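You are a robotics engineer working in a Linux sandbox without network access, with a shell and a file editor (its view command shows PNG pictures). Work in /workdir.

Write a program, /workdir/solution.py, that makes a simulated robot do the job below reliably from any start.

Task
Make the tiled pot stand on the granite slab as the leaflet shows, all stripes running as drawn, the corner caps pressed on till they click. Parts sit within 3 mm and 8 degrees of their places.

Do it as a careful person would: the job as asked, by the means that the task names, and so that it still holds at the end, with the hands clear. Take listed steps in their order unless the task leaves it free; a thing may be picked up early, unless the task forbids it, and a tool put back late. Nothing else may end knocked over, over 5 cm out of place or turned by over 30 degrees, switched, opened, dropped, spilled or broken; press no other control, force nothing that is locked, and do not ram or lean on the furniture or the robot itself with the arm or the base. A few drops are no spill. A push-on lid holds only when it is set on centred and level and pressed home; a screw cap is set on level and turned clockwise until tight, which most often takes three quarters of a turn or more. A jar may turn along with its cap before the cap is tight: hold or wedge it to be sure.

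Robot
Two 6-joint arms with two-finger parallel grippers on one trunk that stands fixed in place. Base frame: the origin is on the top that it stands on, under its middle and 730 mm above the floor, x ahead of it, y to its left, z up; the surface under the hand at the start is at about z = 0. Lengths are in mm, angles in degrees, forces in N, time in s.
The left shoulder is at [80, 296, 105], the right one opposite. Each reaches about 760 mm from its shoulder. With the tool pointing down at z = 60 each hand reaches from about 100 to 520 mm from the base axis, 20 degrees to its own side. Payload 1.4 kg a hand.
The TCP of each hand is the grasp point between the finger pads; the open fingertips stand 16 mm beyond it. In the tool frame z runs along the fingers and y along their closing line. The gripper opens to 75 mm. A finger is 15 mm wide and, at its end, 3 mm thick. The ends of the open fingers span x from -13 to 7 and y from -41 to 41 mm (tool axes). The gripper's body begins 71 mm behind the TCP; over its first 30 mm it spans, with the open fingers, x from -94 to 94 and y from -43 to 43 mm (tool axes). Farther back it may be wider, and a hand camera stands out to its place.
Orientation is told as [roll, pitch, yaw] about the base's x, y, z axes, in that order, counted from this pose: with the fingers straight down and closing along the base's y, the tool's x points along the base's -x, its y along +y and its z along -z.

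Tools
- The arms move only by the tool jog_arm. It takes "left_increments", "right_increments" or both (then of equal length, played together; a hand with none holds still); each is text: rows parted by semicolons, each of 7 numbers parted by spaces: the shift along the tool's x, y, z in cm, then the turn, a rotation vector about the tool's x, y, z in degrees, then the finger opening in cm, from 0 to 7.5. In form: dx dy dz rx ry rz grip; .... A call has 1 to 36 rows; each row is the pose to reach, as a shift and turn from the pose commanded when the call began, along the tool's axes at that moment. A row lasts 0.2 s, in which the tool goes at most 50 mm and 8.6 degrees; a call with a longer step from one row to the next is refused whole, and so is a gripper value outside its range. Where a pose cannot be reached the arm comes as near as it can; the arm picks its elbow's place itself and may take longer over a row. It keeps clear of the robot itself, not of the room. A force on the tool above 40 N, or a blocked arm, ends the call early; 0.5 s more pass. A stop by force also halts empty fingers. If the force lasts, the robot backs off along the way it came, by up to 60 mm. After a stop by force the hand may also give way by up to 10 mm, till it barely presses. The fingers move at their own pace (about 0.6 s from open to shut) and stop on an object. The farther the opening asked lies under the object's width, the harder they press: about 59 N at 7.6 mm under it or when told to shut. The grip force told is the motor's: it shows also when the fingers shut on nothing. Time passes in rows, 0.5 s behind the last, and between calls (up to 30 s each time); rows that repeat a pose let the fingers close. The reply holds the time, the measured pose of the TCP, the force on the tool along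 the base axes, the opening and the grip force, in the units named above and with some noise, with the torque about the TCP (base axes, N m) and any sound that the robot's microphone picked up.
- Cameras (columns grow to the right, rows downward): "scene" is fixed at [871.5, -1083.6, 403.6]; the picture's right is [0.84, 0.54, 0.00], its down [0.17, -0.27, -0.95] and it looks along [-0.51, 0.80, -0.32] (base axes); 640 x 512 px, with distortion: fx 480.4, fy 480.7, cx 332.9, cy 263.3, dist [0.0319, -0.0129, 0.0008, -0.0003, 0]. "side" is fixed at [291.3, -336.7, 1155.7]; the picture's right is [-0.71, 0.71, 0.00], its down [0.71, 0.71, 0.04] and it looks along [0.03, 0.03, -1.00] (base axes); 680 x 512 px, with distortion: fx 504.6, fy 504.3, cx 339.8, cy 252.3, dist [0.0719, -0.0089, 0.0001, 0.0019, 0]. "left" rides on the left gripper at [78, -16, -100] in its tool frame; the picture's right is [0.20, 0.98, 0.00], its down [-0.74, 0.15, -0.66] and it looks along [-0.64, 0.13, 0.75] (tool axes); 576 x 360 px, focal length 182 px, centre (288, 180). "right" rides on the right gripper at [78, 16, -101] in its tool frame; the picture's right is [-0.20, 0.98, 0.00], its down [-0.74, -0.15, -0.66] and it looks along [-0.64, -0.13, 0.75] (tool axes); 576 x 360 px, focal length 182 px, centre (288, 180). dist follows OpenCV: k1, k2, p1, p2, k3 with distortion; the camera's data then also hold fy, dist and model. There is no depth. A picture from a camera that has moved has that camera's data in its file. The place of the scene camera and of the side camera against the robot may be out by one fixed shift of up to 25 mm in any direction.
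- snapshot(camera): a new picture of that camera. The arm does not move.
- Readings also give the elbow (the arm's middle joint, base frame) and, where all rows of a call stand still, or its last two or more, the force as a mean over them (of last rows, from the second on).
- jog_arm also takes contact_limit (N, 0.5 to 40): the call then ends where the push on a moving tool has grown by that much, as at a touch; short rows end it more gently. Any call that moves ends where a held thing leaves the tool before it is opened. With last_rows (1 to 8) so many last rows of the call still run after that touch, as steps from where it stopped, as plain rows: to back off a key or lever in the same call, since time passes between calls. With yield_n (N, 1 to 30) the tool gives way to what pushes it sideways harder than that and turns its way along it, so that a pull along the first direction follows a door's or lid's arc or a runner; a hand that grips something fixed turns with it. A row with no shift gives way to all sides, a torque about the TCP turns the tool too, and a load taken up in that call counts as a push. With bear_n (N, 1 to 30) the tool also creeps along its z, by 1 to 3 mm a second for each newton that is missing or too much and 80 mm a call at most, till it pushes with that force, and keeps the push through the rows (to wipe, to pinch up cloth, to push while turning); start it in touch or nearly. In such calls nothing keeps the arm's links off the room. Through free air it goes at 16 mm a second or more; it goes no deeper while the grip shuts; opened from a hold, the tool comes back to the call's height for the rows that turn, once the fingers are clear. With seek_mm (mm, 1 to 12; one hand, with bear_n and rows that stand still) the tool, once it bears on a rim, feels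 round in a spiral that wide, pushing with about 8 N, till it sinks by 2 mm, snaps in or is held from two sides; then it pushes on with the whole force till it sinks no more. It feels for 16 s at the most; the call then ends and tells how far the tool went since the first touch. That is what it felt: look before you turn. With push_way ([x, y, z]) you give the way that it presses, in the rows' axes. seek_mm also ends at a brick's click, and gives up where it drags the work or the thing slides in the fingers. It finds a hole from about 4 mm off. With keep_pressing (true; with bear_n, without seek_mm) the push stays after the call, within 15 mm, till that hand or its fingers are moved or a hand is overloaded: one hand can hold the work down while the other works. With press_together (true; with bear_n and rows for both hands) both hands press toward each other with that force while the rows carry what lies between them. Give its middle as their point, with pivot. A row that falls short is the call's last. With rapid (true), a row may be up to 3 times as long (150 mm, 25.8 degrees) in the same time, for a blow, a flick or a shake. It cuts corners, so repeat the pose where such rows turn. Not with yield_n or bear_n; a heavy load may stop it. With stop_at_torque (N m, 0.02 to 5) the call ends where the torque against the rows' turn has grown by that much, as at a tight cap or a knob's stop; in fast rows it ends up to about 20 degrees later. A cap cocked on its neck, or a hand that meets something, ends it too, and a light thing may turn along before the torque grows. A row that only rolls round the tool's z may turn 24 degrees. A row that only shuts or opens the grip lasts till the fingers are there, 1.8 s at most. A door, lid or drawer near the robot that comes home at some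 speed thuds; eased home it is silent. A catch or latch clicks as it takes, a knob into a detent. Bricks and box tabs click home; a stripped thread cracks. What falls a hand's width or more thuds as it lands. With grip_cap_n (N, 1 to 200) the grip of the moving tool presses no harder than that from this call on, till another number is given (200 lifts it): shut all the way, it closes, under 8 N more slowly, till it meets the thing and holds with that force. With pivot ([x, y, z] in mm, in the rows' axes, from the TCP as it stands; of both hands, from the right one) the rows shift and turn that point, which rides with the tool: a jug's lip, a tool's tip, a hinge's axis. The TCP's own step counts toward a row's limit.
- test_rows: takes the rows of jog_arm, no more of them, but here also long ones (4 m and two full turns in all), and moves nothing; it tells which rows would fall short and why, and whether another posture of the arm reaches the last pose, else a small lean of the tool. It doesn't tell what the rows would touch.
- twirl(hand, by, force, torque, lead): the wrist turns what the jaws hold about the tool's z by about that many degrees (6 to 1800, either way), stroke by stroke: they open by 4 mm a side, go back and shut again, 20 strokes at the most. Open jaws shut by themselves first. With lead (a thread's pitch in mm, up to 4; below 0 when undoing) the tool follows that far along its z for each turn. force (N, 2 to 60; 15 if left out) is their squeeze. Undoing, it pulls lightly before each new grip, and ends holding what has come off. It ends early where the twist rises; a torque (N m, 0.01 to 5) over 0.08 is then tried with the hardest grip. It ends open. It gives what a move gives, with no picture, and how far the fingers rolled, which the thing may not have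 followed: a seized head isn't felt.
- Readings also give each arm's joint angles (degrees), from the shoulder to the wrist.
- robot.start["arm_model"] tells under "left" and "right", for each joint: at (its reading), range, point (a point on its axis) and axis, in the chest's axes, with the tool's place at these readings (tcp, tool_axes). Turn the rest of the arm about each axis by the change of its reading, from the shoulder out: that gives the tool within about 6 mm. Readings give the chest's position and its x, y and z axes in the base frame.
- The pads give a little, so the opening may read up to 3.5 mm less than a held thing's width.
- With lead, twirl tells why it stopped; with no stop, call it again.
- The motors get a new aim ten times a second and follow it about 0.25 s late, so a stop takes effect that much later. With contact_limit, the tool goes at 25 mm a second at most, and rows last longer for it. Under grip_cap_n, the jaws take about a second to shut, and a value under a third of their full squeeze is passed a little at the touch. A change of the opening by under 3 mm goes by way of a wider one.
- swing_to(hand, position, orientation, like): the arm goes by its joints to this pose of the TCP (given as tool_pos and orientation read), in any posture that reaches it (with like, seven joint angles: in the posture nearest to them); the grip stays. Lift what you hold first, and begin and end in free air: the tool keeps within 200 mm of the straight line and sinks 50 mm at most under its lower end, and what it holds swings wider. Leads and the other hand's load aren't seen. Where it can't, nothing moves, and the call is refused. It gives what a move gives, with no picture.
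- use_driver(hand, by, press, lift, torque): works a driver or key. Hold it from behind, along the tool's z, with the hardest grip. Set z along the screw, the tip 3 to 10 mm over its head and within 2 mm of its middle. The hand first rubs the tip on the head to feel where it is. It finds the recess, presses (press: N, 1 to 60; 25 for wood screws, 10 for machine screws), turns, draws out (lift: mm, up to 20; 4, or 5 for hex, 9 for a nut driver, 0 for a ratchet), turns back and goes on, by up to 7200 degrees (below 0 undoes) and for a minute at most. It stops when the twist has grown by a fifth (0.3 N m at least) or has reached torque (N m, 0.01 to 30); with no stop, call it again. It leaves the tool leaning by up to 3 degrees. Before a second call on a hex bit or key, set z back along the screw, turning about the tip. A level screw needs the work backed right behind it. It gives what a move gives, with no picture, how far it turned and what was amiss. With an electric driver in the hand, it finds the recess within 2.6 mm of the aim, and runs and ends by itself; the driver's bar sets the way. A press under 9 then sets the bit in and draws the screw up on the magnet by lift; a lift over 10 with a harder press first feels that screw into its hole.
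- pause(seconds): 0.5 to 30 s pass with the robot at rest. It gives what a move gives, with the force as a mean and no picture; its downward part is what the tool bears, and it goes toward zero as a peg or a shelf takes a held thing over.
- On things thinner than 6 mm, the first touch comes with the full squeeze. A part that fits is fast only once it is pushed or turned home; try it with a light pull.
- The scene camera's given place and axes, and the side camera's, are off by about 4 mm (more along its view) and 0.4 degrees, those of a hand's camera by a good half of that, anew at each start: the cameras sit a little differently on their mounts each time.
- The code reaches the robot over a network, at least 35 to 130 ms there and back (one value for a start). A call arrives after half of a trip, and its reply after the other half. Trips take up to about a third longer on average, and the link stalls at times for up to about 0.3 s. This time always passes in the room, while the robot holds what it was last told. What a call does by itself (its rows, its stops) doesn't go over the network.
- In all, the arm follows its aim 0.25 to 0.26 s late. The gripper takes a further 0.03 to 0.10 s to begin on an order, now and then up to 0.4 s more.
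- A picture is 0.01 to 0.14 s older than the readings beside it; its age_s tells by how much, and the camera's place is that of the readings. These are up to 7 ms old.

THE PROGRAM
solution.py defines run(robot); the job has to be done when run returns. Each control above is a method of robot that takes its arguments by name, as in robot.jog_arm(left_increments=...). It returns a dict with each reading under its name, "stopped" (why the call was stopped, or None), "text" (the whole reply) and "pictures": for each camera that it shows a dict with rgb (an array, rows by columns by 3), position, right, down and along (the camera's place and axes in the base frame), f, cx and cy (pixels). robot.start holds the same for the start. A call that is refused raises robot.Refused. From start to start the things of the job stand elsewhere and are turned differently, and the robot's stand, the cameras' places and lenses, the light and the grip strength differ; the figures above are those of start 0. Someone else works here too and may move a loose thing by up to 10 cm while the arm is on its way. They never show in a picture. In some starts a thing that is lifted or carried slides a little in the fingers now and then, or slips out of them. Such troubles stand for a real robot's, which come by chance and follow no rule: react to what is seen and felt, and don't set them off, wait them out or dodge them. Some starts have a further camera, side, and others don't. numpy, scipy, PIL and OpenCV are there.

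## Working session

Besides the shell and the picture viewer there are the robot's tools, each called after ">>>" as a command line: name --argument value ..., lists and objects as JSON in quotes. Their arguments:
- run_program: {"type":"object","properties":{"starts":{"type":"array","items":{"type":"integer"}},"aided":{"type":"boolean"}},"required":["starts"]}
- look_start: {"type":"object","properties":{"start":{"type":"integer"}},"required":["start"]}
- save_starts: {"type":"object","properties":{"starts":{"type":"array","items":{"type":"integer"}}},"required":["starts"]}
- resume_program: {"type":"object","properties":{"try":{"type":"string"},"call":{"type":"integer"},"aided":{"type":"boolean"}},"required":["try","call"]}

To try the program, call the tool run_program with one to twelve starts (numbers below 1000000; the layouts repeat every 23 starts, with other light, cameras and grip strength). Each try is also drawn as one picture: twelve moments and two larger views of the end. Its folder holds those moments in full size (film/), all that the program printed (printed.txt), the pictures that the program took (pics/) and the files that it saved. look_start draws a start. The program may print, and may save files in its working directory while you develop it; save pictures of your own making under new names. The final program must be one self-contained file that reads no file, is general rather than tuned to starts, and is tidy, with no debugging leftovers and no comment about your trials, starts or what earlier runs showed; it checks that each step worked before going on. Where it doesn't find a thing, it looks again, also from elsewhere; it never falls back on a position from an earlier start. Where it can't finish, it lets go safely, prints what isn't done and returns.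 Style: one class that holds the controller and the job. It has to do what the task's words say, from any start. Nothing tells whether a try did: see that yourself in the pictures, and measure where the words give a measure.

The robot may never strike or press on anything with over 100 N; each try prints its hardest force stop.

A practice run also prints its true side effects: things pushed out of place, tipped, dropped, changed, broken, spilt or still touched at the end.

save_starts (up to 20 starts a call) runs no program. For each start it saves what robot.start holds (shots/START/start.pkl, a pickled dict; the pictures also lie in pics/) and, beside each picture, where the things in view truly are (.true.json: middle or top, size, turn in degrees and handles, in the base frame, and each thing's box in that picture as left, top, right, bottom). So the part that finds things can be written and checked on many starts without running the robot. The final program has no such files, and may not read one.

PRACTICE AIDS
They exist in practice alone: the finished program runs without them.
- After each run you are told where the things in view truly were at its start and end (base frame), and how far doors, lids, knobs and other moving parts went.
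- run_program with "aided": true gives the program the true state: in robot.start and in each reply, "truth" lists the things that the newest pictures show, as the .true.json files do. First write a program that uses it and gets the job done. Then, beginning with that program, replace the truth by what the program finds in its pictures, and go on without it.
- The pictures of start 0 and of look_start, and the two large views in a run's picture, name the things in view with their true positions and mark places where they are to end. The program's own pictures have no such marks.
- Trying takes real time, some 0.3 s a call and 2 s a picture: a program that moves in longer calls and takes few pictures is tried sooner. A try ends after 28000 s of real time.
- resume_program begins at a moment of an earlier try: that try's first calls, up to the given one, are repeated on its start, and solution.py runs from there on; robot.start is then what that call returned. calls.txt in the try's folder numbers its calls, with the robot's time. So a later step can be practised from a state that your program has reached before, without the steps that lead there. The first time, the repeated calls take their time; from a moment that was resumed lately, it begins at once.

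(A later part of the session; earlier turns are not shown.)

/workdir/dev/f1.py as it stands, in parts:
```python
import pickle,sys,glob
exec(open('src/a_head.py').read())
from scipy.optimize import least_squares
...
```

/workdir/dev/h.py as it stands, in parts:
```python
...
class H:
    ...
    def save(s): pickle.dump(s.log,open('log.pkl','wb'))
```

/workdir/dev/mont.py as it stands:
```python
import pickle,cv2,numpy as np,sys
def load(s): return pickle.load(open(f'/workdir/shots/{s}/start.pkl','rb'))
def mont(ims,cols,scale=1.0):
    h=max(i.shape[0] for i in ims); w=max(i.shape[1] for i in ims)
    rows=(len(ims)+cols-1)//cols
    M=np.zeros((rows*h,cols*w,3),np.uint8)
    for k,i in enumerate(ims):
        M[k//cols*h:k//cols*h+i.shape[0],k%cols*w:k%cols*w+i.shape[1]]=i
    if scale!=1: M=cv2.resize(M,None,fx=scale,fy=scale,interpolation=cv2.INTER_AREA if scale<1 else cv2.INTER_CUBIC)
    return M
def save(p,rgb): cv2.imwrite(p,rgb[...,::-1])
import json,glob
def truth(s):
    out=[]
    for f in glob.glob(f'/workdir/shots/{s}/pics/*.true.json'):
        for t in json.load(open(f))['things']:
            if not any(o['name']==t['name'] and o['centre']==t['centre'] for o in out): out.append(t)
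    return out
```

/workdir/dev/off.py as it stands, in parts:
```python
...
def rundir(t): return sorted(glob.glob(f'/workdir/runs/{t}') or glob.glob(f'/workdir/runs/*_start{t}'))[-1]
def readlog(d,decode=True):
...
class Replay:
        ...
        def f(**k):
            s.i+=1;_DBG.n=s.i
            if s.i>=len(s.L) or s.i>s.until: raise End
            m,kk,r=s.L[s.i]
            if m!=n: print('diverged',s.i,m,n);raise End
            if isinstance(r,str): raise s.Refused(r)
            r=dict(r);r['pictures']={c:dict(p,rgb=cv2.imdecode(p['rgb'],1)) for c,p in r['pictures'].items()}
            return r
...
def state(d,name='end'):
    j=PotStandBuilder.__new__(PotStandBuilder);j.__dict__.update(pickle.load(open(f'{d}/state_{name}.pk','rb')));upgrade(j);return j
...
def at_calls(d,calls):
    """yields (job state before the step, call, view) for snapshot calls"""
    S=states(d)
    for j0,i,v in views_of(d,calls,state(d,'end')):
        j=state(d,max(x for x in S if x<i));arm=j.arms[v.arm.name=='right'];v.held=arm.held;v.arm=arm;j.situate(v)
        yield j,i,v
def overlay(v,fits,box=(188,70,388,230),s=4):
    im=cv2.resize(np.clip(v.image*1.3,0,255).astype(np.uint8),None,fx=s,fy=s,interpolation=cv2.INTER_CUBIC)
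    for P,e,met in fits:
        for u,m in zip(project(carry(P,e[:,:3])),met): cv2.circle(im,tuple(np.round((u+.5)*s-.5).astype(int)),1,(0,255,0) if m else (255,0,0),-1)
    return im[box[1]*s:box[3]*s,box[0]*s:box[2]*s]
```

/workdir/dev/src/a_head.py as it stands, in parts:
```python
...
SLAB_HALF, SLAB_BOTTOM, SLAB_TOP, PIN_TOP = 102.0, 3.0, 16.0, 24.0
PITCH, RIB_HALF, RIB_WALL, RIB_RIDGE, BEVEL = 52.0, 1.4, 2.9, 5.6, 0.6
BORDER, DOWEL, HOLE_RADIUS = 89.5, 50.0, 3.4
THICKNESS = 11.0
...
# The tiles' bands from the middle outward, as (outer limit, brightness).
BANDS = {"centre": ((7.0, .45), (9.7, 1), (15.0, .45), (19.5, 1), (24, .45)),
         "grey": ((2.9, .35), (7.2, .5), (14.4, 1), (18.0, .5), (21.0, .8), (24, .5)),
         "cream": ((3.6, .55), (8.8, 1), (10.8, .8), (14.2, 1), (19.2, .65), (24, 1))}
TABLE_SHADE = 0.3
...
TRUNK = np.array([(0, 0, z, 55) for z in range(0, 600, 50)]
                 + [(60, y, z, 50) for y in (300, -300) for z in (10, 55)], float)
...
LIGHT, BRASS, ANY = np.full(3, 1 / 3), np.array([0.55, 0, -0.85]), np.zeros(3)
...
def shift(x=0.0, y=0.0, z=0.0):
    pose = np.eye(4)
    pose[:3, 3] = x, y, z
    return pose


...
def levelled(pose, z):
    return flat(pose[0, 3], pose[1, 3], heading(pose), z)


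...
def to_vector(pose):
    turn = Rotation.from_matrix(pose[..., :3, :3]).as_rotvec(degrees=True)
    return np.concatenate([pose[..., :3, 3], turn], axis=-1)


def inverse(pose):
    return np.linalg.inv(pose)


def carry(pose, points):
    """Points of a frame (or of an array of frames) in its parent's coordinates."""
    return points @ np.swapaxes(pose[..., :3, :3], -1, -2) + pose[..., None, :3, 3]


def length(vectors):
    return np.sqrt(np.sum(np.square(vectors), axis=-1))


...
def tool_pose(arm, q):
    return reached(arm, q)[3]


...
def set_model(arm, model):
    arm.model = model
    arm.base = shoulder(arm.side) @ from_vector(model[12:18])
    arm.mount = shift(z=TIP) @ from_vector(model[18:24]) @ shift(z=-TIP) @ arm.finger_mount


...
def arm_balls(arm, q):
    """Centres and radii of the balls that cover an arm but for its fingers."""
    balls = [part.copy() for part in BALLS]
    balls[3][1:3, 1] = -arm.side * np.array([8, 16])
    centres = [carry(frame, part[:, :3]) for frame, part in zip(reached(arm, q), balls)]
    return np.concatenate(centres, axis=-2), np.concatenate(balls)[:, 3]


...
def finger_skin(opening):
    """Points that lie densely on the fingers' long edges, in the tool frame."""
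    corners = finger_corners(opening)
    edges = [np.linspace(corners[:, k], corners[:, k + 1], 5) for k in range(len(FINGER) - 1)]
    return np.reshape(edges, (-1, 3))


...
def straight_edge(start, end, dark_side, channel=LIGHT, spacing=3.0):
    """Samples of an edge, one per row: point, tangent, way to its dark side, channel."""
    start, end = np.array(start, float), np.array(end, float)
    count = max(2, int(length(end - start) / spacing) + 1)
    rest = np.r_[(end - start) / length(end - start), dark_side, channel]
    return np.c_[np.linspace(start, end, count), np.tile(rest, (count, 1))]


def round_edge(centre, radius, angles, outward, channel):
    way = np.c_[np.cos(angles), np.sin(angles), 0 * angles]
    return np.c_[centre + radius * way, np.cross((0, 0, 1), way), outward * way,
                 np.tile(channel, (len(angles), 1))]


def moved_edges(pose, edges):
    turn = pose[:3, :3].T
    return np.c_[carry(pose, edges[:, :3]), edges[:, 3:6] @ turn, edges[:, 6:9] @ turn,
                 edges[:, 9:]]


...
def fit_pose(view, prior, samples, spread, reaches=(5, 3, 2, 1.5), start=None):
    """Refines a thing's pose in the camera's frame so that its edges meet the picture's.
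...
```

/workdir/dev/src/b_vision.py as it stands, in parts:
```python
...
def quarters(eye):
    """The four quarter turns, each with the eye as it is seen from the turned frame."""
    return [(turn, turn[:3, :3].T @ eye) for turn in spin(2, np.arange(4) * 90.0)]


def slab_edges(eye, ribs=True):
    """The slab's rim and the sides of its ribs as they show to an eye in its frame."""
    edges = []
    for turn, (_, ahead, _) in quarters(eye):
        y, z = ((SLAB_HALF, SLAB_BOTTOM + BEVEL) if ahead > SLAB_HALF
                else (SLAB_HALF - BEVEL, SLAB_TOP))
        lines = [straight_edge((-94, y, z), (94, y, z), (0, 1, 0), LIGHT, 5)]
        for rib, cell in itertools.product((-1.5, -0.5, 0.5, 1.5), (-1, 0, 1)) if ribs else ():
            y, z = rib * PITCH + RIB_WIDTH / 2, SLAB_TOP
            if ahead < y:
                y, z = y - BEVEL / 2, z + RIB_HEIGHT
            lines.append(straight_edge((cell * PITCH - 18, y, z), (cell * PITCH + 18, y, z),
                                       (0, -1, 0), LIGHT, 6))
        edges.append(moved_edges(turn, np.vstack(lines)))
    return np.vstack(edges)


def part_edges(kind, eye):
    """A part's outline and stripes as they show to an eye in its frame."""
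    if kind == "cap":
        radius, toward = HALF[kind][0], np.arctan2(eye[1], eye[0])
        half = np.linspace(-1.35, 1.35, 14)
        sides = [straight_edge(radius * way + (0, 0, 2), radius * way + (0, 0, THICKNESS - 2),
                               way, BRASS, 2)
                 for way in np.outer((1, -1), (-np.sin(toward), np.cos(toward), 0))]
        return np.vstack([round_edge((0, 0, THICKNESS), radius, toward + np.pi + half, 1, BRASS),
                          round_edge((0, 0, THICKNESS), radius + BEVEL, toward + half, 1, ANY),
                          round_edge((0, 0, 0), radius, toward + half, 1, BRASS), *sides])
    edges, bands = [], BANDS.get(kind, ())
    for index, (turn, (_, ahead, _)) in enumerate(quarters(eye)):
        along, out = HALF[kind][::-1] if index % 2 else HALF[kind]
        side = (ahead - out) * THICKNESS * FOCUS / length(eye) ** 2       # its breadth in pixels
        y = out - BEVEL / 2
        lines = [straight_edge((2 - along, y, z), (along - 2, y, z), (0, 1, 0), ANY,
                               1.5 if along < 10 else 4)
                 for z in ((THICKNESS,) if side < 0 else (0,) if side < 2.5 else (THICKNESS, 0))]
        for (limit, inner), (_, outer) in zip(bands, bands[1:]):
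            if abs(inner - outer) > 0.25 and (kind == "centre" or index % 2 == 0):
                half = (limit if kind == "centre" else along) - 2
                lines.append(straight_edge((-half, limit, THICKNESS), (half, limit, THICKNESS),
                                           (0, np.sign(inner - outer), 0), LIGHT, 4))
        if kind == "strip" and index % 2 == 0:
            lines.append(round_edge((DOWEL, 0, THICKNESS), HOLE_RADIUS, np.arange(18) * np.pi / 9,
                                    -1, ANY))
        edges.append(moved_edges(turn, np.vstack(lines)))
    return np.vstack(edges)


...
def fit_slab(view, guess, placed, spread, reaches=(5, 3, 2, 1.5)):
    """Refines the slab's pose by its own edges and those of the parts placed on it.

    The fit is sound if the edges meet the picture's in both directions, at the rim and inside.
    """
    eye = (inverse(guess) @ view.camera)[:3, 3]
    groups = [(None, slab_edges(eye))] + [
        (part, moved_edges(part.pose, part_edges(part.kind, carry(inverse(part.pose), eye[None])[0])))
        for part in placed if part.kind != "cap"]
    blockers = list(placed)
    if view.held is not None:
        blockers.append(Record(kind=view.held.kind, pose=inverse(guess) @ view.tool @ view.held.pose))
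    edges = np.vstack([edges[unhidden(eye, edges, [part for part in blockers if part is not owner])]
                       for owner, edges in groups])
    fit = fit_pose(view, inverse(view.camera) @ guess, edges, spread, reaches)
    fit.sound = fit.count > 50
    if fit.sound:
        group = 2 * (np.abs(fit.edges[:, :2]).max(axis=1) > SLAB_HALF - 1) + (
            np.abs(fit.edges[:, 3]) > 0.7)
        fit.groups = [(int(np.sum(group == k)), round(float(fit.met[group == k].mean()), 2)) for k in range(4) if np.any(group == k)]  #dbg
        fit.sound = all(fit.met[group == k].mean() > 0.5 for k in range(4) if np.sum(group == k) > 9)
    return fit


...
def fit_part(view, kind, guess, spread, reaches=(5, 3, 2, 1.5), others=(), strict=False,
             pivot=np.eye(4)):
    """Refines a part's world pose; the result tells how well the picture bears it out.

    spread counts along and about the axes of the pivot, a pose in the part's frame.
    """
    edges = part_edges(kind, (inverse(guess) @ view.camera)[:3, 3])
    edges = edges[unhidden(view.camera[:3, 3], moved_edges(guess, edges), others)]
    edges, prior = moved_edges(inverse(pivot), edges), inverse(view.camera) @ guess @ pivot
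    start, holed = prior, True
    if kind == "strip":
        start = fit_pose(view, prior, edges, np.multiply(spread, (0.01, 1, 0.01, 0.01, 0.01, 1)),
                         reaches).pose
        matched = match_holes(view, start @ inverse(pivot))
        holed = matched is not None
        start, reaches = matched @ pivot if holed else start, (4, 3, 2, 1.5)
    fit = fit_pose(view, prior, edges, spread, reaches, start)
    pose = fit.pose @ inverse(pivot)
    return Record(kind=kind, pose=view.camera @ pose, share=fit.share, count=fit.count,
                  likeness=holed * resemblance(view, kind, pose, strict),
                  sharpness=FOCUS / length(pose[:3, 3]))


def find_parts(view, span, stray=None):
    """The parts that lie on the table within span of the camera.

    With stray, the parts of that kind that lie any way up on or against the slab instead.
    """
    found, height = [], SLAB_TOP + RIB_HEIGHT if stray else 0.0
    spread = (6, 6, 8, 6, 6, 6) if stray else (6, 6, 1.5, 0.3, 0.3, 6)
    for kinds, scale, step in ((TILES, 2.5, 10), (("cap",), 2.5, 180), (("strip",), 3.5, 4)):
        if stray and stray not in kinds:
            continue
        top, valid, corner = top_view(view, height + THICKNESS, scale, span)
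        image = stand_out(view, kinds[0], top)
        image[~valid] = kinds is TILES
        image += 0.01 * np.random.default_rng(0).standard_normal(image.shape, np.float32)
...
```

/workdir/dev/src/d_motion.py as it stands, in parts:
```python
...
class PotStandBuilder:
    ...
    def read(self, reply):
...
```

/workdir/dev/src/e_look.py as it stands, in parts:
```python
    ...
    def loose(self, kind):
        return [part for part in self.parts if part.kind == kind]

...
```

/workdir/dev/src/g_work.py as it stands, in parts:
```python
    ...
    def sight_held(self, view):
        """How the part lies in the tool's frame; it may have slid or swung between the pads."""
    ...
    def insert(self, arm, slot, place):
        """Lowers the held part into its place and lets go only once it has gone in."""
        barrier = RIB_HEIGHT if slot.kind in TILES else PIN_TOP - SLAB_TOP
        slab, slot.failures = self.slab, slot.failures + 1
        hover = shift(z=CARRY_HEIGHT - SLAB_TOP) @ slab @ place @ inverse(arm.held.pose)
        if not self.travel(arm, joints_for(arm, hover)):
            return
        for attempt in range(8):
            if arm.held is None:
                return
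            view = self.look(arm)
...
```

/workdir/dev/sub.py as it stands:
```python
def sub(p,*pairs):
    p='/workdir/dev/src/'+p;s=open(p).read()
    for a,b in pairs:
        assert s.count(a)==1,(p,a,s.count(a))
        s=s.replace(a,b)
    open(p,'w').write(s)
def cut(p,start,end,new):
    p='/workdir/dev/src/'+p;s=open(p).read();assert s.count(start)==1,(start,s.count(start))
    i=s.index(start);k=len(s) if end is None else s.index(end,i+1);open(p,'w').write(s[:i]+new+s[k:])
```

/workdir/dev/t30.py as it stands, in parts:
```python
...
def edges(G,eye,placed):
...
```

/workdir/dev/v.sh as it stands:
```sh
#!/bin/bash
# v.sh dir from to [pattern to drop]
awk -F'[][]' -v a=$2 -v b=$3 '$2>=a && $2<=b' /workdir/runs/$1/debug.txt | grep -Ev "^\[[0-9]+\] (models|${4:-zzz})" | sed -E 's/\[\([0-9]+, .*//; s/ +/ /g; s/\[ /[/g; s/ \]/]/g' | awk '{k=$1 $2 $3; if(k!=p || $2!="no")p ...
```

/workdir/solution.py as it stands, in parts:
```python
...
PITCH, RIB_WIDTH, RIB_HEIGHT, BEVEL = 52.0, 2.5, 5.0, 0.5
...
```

View /workdir/dev/a.png

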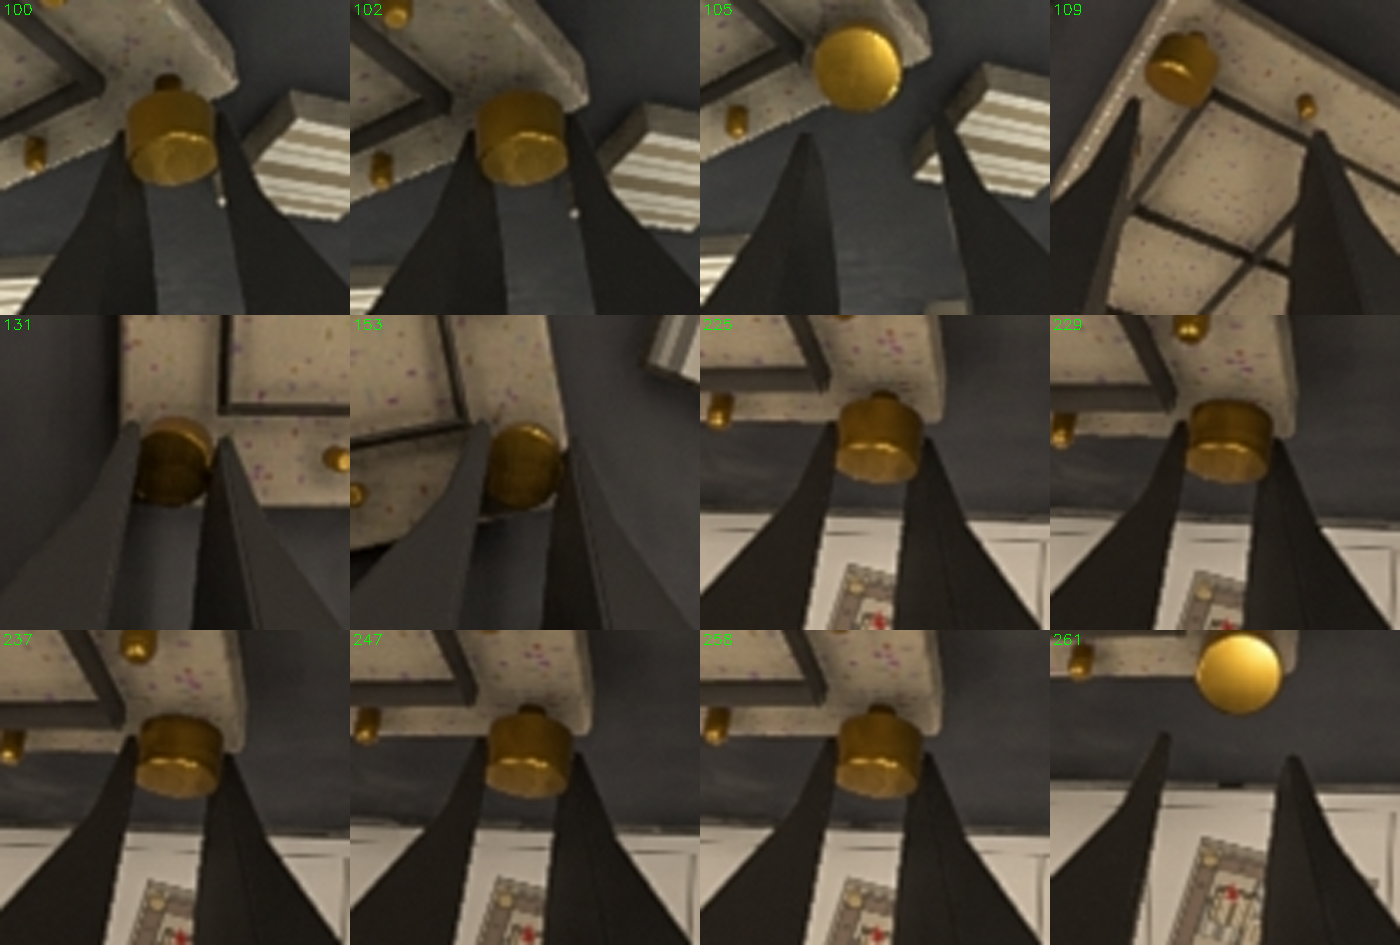

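```bash
cd /workdir/dev; python3 - <<'E'
from sub import *
sub('a_head.py',
("""((7.0, .45), (9.7, 1), (15.0, .45), (19.5, 1), (24, .45))""","""((6.6, .45), (9.8, 1), (15.15, .45), (19.45, 1), (24, .45))"""),
("""((2.9, .35), (7.2, .5), (14.4, 1), (18.0, .5), (21.0, .8), (24, .5))""","""((2.7, .35), (7.65, .5), (14.6, 1), (18.65, .5), (21.1, .8), (24, .5))"""),
("""((3.6, .55), (8.8, 1), (10.8, .8), (14.2, 1), (19.2, .65), (24, 1))""","""((3.85, .55), (8.9, 1), (11, .8), (14.55, 1), (20.15, .65), (24, 1))"""))
sub('b_vision.py',
("""    for turn, (_, ahead, _) in quarters(eye):
        y, z = ((SLAB_HALF, SLAB_BOTTOM + BEVEL) if""","""    for turn, (_, ahead, above) in quarters(eye):
        y, z = ((SLAB_HALF, SLAB_BOTTOM + BEVEL / 2) if"""),
("""            y, z = rib * PITCH + RIB_WIDTH / 2, SLAB_TOP
            if ahead < y:
                y, z = y - BEVEL / 2, z + RIB_HEIGHT
""","""            slant = (rib * PITCH - ahead) / (above - SLAB_TOP)
            y, z = np.add((rib * PITCH, SLAB_TOP), max(RIB, key=lambda at: at[0] + slant * at[1]))
"""),
("def part_edges(kind, eye):\n    \"\"\"A part's outline and stripes as they show to an eye in its frame.\"\"\"",
 "def part_edges(kind, eye, foot=True):\n    \"\"\"A part's outline and stripes as they show to an eye in its frame, with or without its foot.\"\"\""),
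("""        y = out - BEVEL / 2
        lines = [straight_edge((2 - along, y, z), (along - 2, y, z), (0, 1, 0), ANY,
                               1.5 if along < 10 else 4)
                 for z in ((THICKNESS,) if side < 0 else (0,) if side < 2.5 else (THICKNESS, 0))]
""","""        lines = [straight_edge((2 - along, out, z), (along - 2, out, z), (0, 1, 0), ANY,
                               1.5 if along < 10 else 4)
                 for z, shows in ((top, not 0 < side < 2.5), (0, foot and side > 0)) if shows]
"""),
("    edges, bands = [], BANDS.get(kind, ())\n","    edges, bands, top = [], BANDS.get(kind, ()), THICKNESS - BEVEL / 2\n"),
("round_edge((DOWEL, 0, THICKNESS), HOLE_RADIUS, np.arange(18) * np.pi / 9,\n                                    -1, ANY))","round_edge((DOWEL, 0, top), HOLE_RADIUS, np.arange(18) * np.pi / 9, -1, ANY))"),
("        edges.append(moved_edges(turn, np.vstack(lines)))\n    return np.vstack(edges)\n\n\ndef unhidden","        edges += [moved_edges(turn, line) for line in lines]\n    return np.vstack(edges)\n\n\ndef unhidden"),
("part_edges(part.kind, carry(inverse(part.pose), eye[None])[0])))","part_edges(part.kind, carry(inverse(part.pose), eye[None])[0], False)))"),
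("    edges = part_edges(kind, (inverse(guess) @ view.camera)[:3, 3])\n","    edges = part_edges(kind, (inverse(guess) @ view.camera)[:3, 3], foot=guess[2, 3] < 8)\n"),
("SLAB_TOP + RIB_HEIGHT if stray","SLAB_TOP + RIDGE if stray"))
sub('a_head.py',("PITCH, RIB_HALF, RIB_WALL, RIB_RIDGE, BEVEL = 52.0, 1.4, 2.9, 5.6, 0.6","PITCH, RIDGE, BEVEL = 52.0, 5.6, 0.6\nRIB = ((1.4, 0), (1.4, 2.9), (0, RIDGE))        # half of a rib's section, as (side, height)"))
sub('g_work.py',("barrier = RIB_HEIGHT if","barrier = RIDGE if"))
E
cat > t32.py <<'E'
from off import *
import off
d=rundir('009_start17');ims=[]
for j,i,v in at_calls(d,[102,217,225,229]):
    if i==217:
        p=min(j.loose('cap'),key=lambda p:length((p.pose-v.tool)[:2,3]));f=fit_part(v,'cap',levelled(p.pose,0),(6,6,2,.4,.4,.01),(8,4,2.5,1.5));P=inverse(v.camera)@f.pose
        print(i,f.pose[:3,3],(inverse(v.tool)@f.pose)[:3,3]);fits=[]
    else:
        pose=j.sight_held(v);f=fit_slab(v,j.slab,j.placed,(6,6,3,.4,.4,2),(7,3,2,1.5));print(to_vector(inverse(j.slab)@v.camera@f.pose),f.share,f.count)
        P=inverse(v.camera)@v.tool@pose;fits=[(f.pose,f.edges,f.met)]
        print(i,(inverse(f.pose)@P)[:3,3],'cam',inverse(f.pose)[:3,3],'in tool',pose[:3,3])
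        c=np.sign((inverse(f.pose)@P)[:2,3])*89.5
        if i==229:
            Q=f.pose@shift(*c,16);e=part_edges('cap',inverse(Q)[:3,3]);fits.append((Q,e,np.zeros(len(e),bool)));print('nominal in tool',(inverse(v.tool)@v.camera@Q)[:3,3])
    e=part_edges('cap',inverse(P)[:3,3]);t=fit_pose(v,P,e,(.01,)*6,(1.5,))
    ims.append(overlay(v,fits+[(P,t.edges,t.met|True)],(262,135,314,180),14))
save('a.png',mont(ims,2))
E
python3 t32.py | grep -v heard; ./v.sh 009_start17 211 218
```

```text
[102] held [-0.1  -0.37 -0.48  0.06 -0.36 -0.1 ] 0.96 [ 0.36 -0.32 -0.98  0.09 -0.94 -0.07] 0.96 1.00
[-1.22  0.73 -0.11 -0.12  0.1   0.07] 0.9646643109540636 273
102 [-90.04  89.39  21.19] cam [-144.26  -10.01  102.35] in tool [ 3.66 -0.4  19.29]
217 [487.64 -79.51  -1.8 ] [ 5.45  1.04 19.8 ]
[225] held [-1.23  0.63  0.05 -0.03 -0.62  0.08] 0.96 [-1.3   0.66  0.32 -0.05 -1.2   0.07] 0.93 1.00
[ 0.14 -0.29 -0.18  0.19  0.13 -0.08] 0.9380530973451328 212
225 [89.58 89.33 21.55] cam [-35.39 117.24  91.28] in tool [ 4.65  0.65 20.61]
[229] held [-1.35  0.67  0.09 -0.03 -0.58  0.08] 1.00 [-1.48  0.72  0.48 -0.05 -1.18  0.07] 1.00 1.00
[ 0.79  0.18  0.72  0.04  0.07 -0.09] 0.9140271493212669 202
229 [93.57 88.29 15.01] cam [-33.32 115.74  81.57] in tool [ 4.54  0.69 20.65]
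nominal in tool [ 7.62  0.46 17.57]
[211] choose cap left [486.2 -77.59] tilt 31.00 9.23
[213] part cap [0.4 -1.04 -1.3 -0. -0.07 0.] z -1.71 1.00 1.00
[214] descend [-0.06 0.71 -0.72 -0.48 -0.12 -0.3] [0.3 0.46 0.55 0.47 0.63 0.52] [-0.1 -0.4 0.8]
[215] part cap [0.88 -1.13 -0.14 0.09 0.13 -0.] z -1.84 0.98 1.00
[215] pick miss [-1.82 0.84 3.15] [-0.1 -0.4 0.8]
[216] descend [-0.08 -0.13 0.67 0.62 -0.06 0.1] [0.26 0.89 0.12 0.18 0.56 0.34] [0.6 0.2 1.3]
[217] part cap [0.24 0.15 -0.02 -0.04 -0.07 0.] z -1.87 1.00 1.00
[217] pick miss [-0.91 -0.61 1.2] [0.6 0.2 1.3]
[218] closed 17.70
```

View /workdir/dev/a.png

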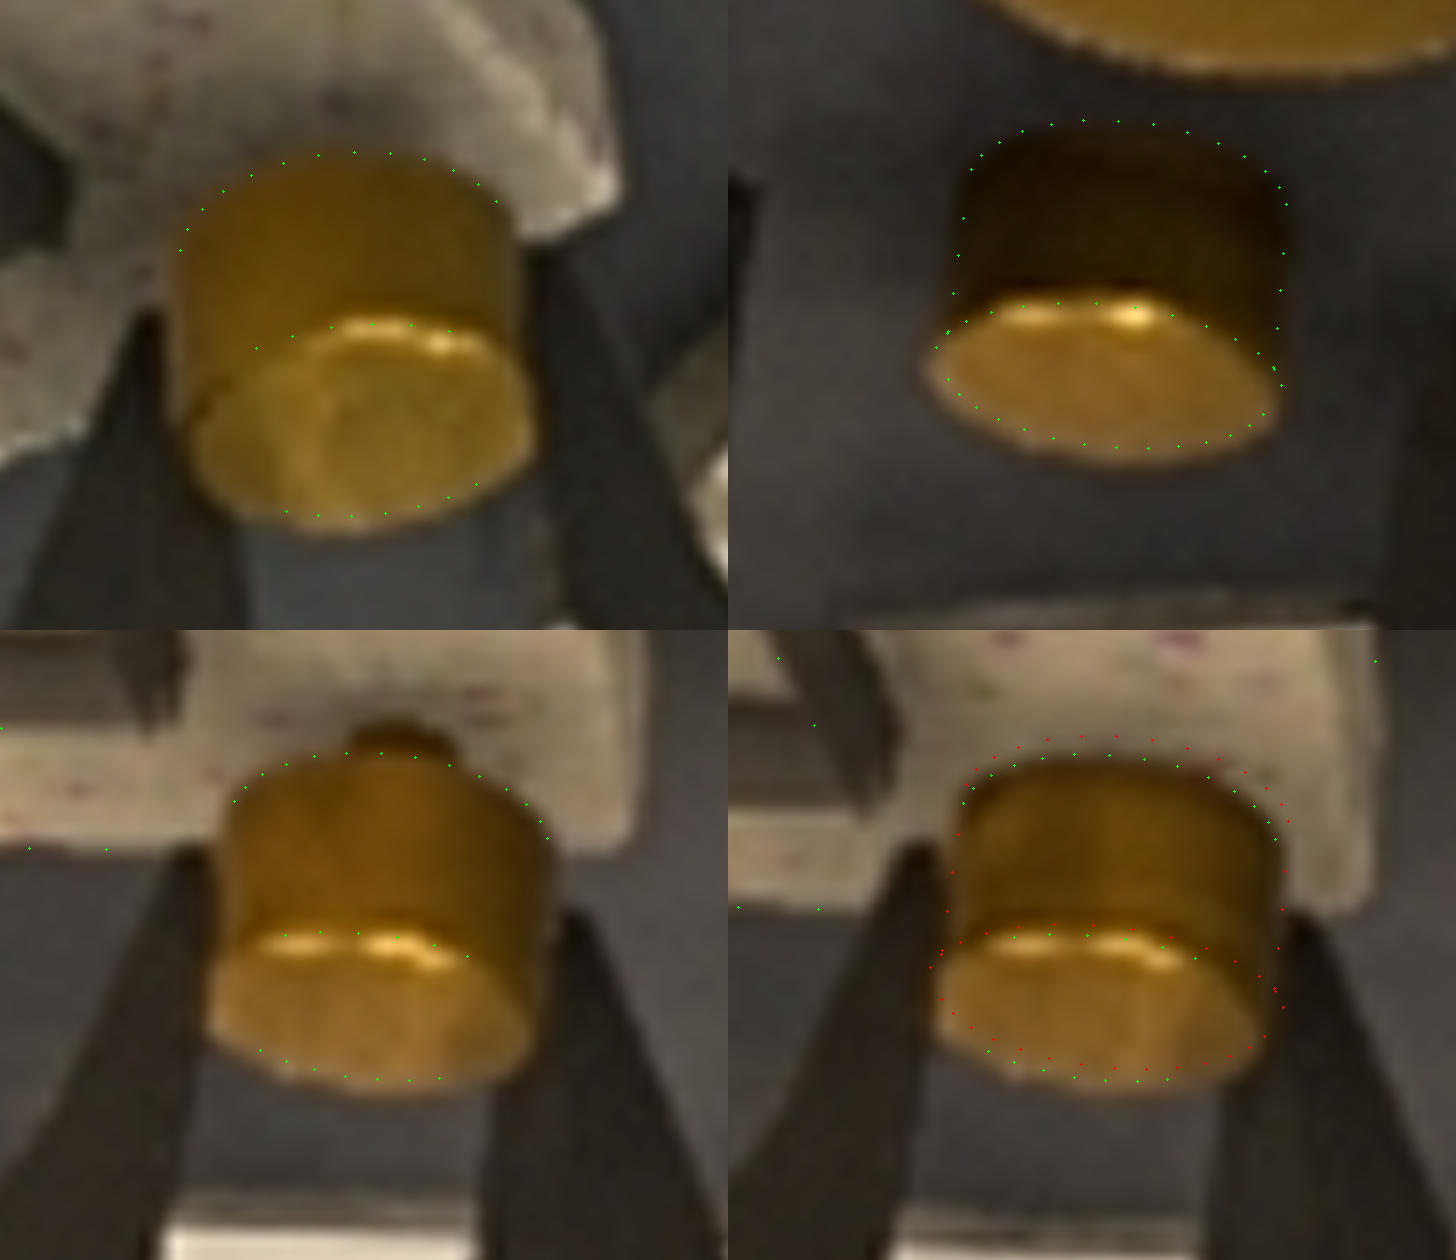

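```bash
cd /workdir/dev; ./v.sh 009_start17 481 497 'descend|slab \['; python3 - <<'E'
from off import *
L=readlog(rundir('009_start17'),False)
for i in [482,484,485,486,487,488,489,490,491,492,494,534,535,536]:
    n,k,r=L[i]
    if isinstance(r,str): print(i,n,k,r);continue
    if n=='snapshot': continue
    print(i,n,len(k.get('left_increments','').split(';')),r['clock'],r['left_joint angles'],r['left_tool_pos'],r['stopped'],[ (a,r[a]) for a in r if 'reach' in a or 'short' in a or 'near' in a])
E
```

```text
[481] JUDGE grey [-0.13 0.77 1.34 -0.63 -0.36 -0.17] 0.94 0.96 True
[481] choose grey left [151.93 206.12] tilt 0.00 3.01
[483] part grey [-0.3 -0.81 0.68 -0.41 -0.04 -0.37] z 2.14 0.94 0.90
[484] stopped left None ["left hand out of reach, approached as far as the arm can:row 4 (row 4: the arm would meet the robot's body; short by 6.0 mm and 0.0 degrees)"]
[484] choose grey left [152.64 206.62] tilt 0.00 3.11
[486] stopped left None ["left hand out of reach, approached as far as the arm can:row 2 (row 2: the arm would meet the robot's body; short by 3.0 mm and 4.0 degrees)"]
[486] follow short [35.15 3.89 1.3 -6.71 -1.23 -141.67]
[486] choose grey left [152.64 206.62] tilt 12.00 3.24
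[488] stopped left None ["left hand out of reach, approached as far as the arm can:row 2 (row 2: the arm would meet the robot's body; short by 5.0 mm and 5.0 degrees)"]
[488] follow short [11.87 4.42 2.52 -5.12 10.03 14.59]
[488] choose grey left [152.64 206.62] tilt 12.00 3.32
[489] refused swing_to it found no way there; nothing moved
[490] stopped left None ["left hand out of reach, approached as far as the arm can:row 2 (row 2: the arm would meet the robot's body; short by 6.0 mm and 7.0 degrees)"]
[490] follow short [17.03 3.44 2.86 -8.99 -13.78 -160.04]
[490] choose grey left [431.24 479.73] tilt 0.00 3.50
[491] refused swing_to it found no way there; nothing moved
[493] part grey [2.77 3.48 2.11 -0.52 -0.01 0.31] z 3.84 0.99 0.98
[496] part grey [1.29 2.5 -1.67 0.53 -0.08 -0.16] z 2.17 0.52 0.02
[496] choose grey left [434.82 481.81] tilt 0.00 3.54
482 jog_arm 19 1034.5 [62.4, -28.3, 0.0, 138.0, 70.2, 88.8, -62.0] [149.7, 205.4, 70.2] None []
484 jog_arm 14 1036.1 [61.7, -28.4, 0.0, 141.8, 66.7, 88.1, -63.4] [148.3, 207.4, 53.9] None [('left hand out of reach, approached as far as the arm can', "row 4 (row 4: the arm would meet the robot's body; short by 6.0 mm and 0.0 degrees)")]
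485 swing_to 1 1037.0 [61.8, -28.4, 0.0, 141.7, 66.7, 88.2, -63.3] [148.4, 207.6, 54.1] None []
486 jog_arm 26 1038.0 [61.6, -28.4, 0.0, 141.7, 66.7, 88.3, -60.5] [147.0, 208.9, 54.0] None [('left hand out of reach, approached as far as the arm can', "row 2 (row 2: the arm would meet the robot's body; short by 3.0 mm and 4.0 degrees)")]
487 swing_to 1 1039.1 [61.6, -28.4, 0.0, 141.7, 66.7, 88.3, -60.6] [146.9, 209.0, 54.0] None []
488 jog_arm 4 1040.2 [60.0, -28.5, 0.0, 141.7, 67.0, 87.4, -62.4] [147.8, 210.6, 53.7] None [('left hand out of reach, approached as far as the arm can', "row 2 (row 2: the arm would meet the robot's body; short by 5.0 mm and 5.0 degrees)")]
489 swing_to {'hand': 'left', 'position': [147.8, 210.6, 53.699999999999946], 'orientation': [-1.3999999999999893, -2.2000000000000286, -122.30000000000003], 'like': [60.0, -28.5, 0.0, 141.7, 67.0, 87.4, -62.4]} it found no way there; nothing moved
490 jog_arm 26 1041.4 [60.0, -28.5, 0.0, 141.7, 67.0, 87.4, -62.4] [147.8, 210.6, 53.8] None [('left hand out of reach, approached as far as the arm can', "row 2 (row 2: the arm would meet the robot's body; short by 6.0 mm and 7.0 degrees)")]
491 swing_to {'hand': 'left', 'position': [147.80000000000007, 210.59999999999985, 53.79999999999998], 'orientation': [-1.3999999999999637, -2.2000000000000286, -122.29999999999997], 'like': [60.0, -28.5, 0.0, 141.7, 67.0, 87.4, -62.4]} it found no way there; nothing moved
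492 jog_arm 15 1045.3 [-19.2, 29.4, 0.0, 80.8, 70.7, 90.1, -96.2] [424.4, 473.7, 66.0] None []
494 swing_to 1 1046.3 [-19.1, 29.4, 0.0, 80.9, 70.5, 90.0, -96.2] [425.0, 473.1, 66.1] None []
534 jog_arm 14 1113.2 [34.7, -32.7, 0.0, 139.6, 74.4, 67.5, -90.6] [149.1, 210.2, 68.9] None [('left hand out of reach, approached as far as the arm can', "row 2 (row 2: the arm would meet the robot's body; short by 10.0 mm and 1.0 degrees)")]
535 swing_to 1 1114.0 [34.7, -32.7, 0.0, 139.6, 74.4, 67.5, -90.6] [149.2, 210.2, 69.0] None []
536 jog_arm 33 1117.7 [43.0, -30.9, 0.0, 130.5, 80.2, 89.7, -10.8] [133.3, 241.8, 109.3] None [('left hand out of reach, approached as far as the arm can', "row 15 (row 15: the arm would meet the robot's body; short by 7.0 mm and 7.0 degrees)")]
```

```bash
cd /workdir/dev; cat > t33.py <<'E'
from off import *
import off; off.debug=lambda *a:0
d=rundir('009_start17');j=state(d,'end');L=readlog(d,False);arm=j.arms[0]
set_model(arm,np.zeros(24))
for i in [482,484,486,488,534,536,538,540]:
    j.read(L[i][2]);q=arm.q;c,r=arm_balls(arm,q)
    g=slice(12,None)
    foot=TRUNK[-4:-2];df=length(c[g,None]-foot[:,:3])-r[g,None]-foot[:,3]
    du=length(c[g,None]-c[:5])-r[g,None]-r[:5];dm=length(c[:,None]-TRUNK[:-4,:3])-r[:,None]-55
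    tips=carry(tool_pose(arm,q),finger_skin(68));dt=length(tips[:,:2]-(60,300)).min()
    print(i,q.round(0),'foot %.0f'%df.min(),np.unravel_index(df.argmin(),df.shape),'upper %.0f'%du.min(),np.unravel_index(du.argmin(),du.shape),'mast %.0f'%dm.min(),'fingers from axis %.0f'%dt,[L[i][2][a][:60] for a in L[i][2] if 'reach' in a])
E
python3 t33.py | sed 's/np.int64//g'; grep -l "robot's body" ../runs/*/debug.txt
```

```text
482 [ 62. -28. 138.  70.  89. -62.] foot 66 ((3), (1)) upper 22 ((3), (0)) mast 105 fingers from axis 72 []
484 [ 62. -28. 142.  67.  88. -63.] foot 54 ((3), (1)) upper 12 ((3), (0)) mast 107 fingers from axis 70 ["row 4 (row 4: the arm would meet the robot's body; short by "]
486 [ 62. -28. 142.  67.  88. -61.] foot 53 ((3), (1)) upper 11 ((3), (0)) mast 107 fingers from axis 68 ["row 2 (row 2: the arm would meet the robot's body; short by "]
488 [ 60. -29. 142.  67.  87. -62.] foot 53 ((3), (1)) upper 11 ((3), (0)) mast 110 fingers from axis 68 ["row 2 (row 2: the arm would meet the robot's body; short by "]
534 [ 35. -33. 140.  74.  68. -90.] foot 57 ((3), (1)) upper 12 ((3), (0)) mast 145 fingers from axis 69 ["row 2 (row 2: the arm would meet the robot's body; short by "]
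536 [ 43. -31. 131.  80.  90. -11.] foot 87 ((2), (1)) upper -12 ((2), (1)) mast 141 fingers from axis 81 ["row 15 (row 15: the arm would meet the robot's body; short b"]
538 [ 37. -31. 133.  80.  81. -38.] foot 82 ((3), (1)) upper 4 ((2), (1)) mast 139 fingers from axis 59 ["row 5 (row 5: the arm would meet the robot's body; short by "]
540 [ 39. -28. 133.  76.  83. -23.] foot 73 ((2), (1)) upper -17 ((2), (1)) mast 139 fingers from axis 83 ["row 4 (row 4: the arm would meet the robot's body; short by "]
../runs/009_start17/debug.txt
```

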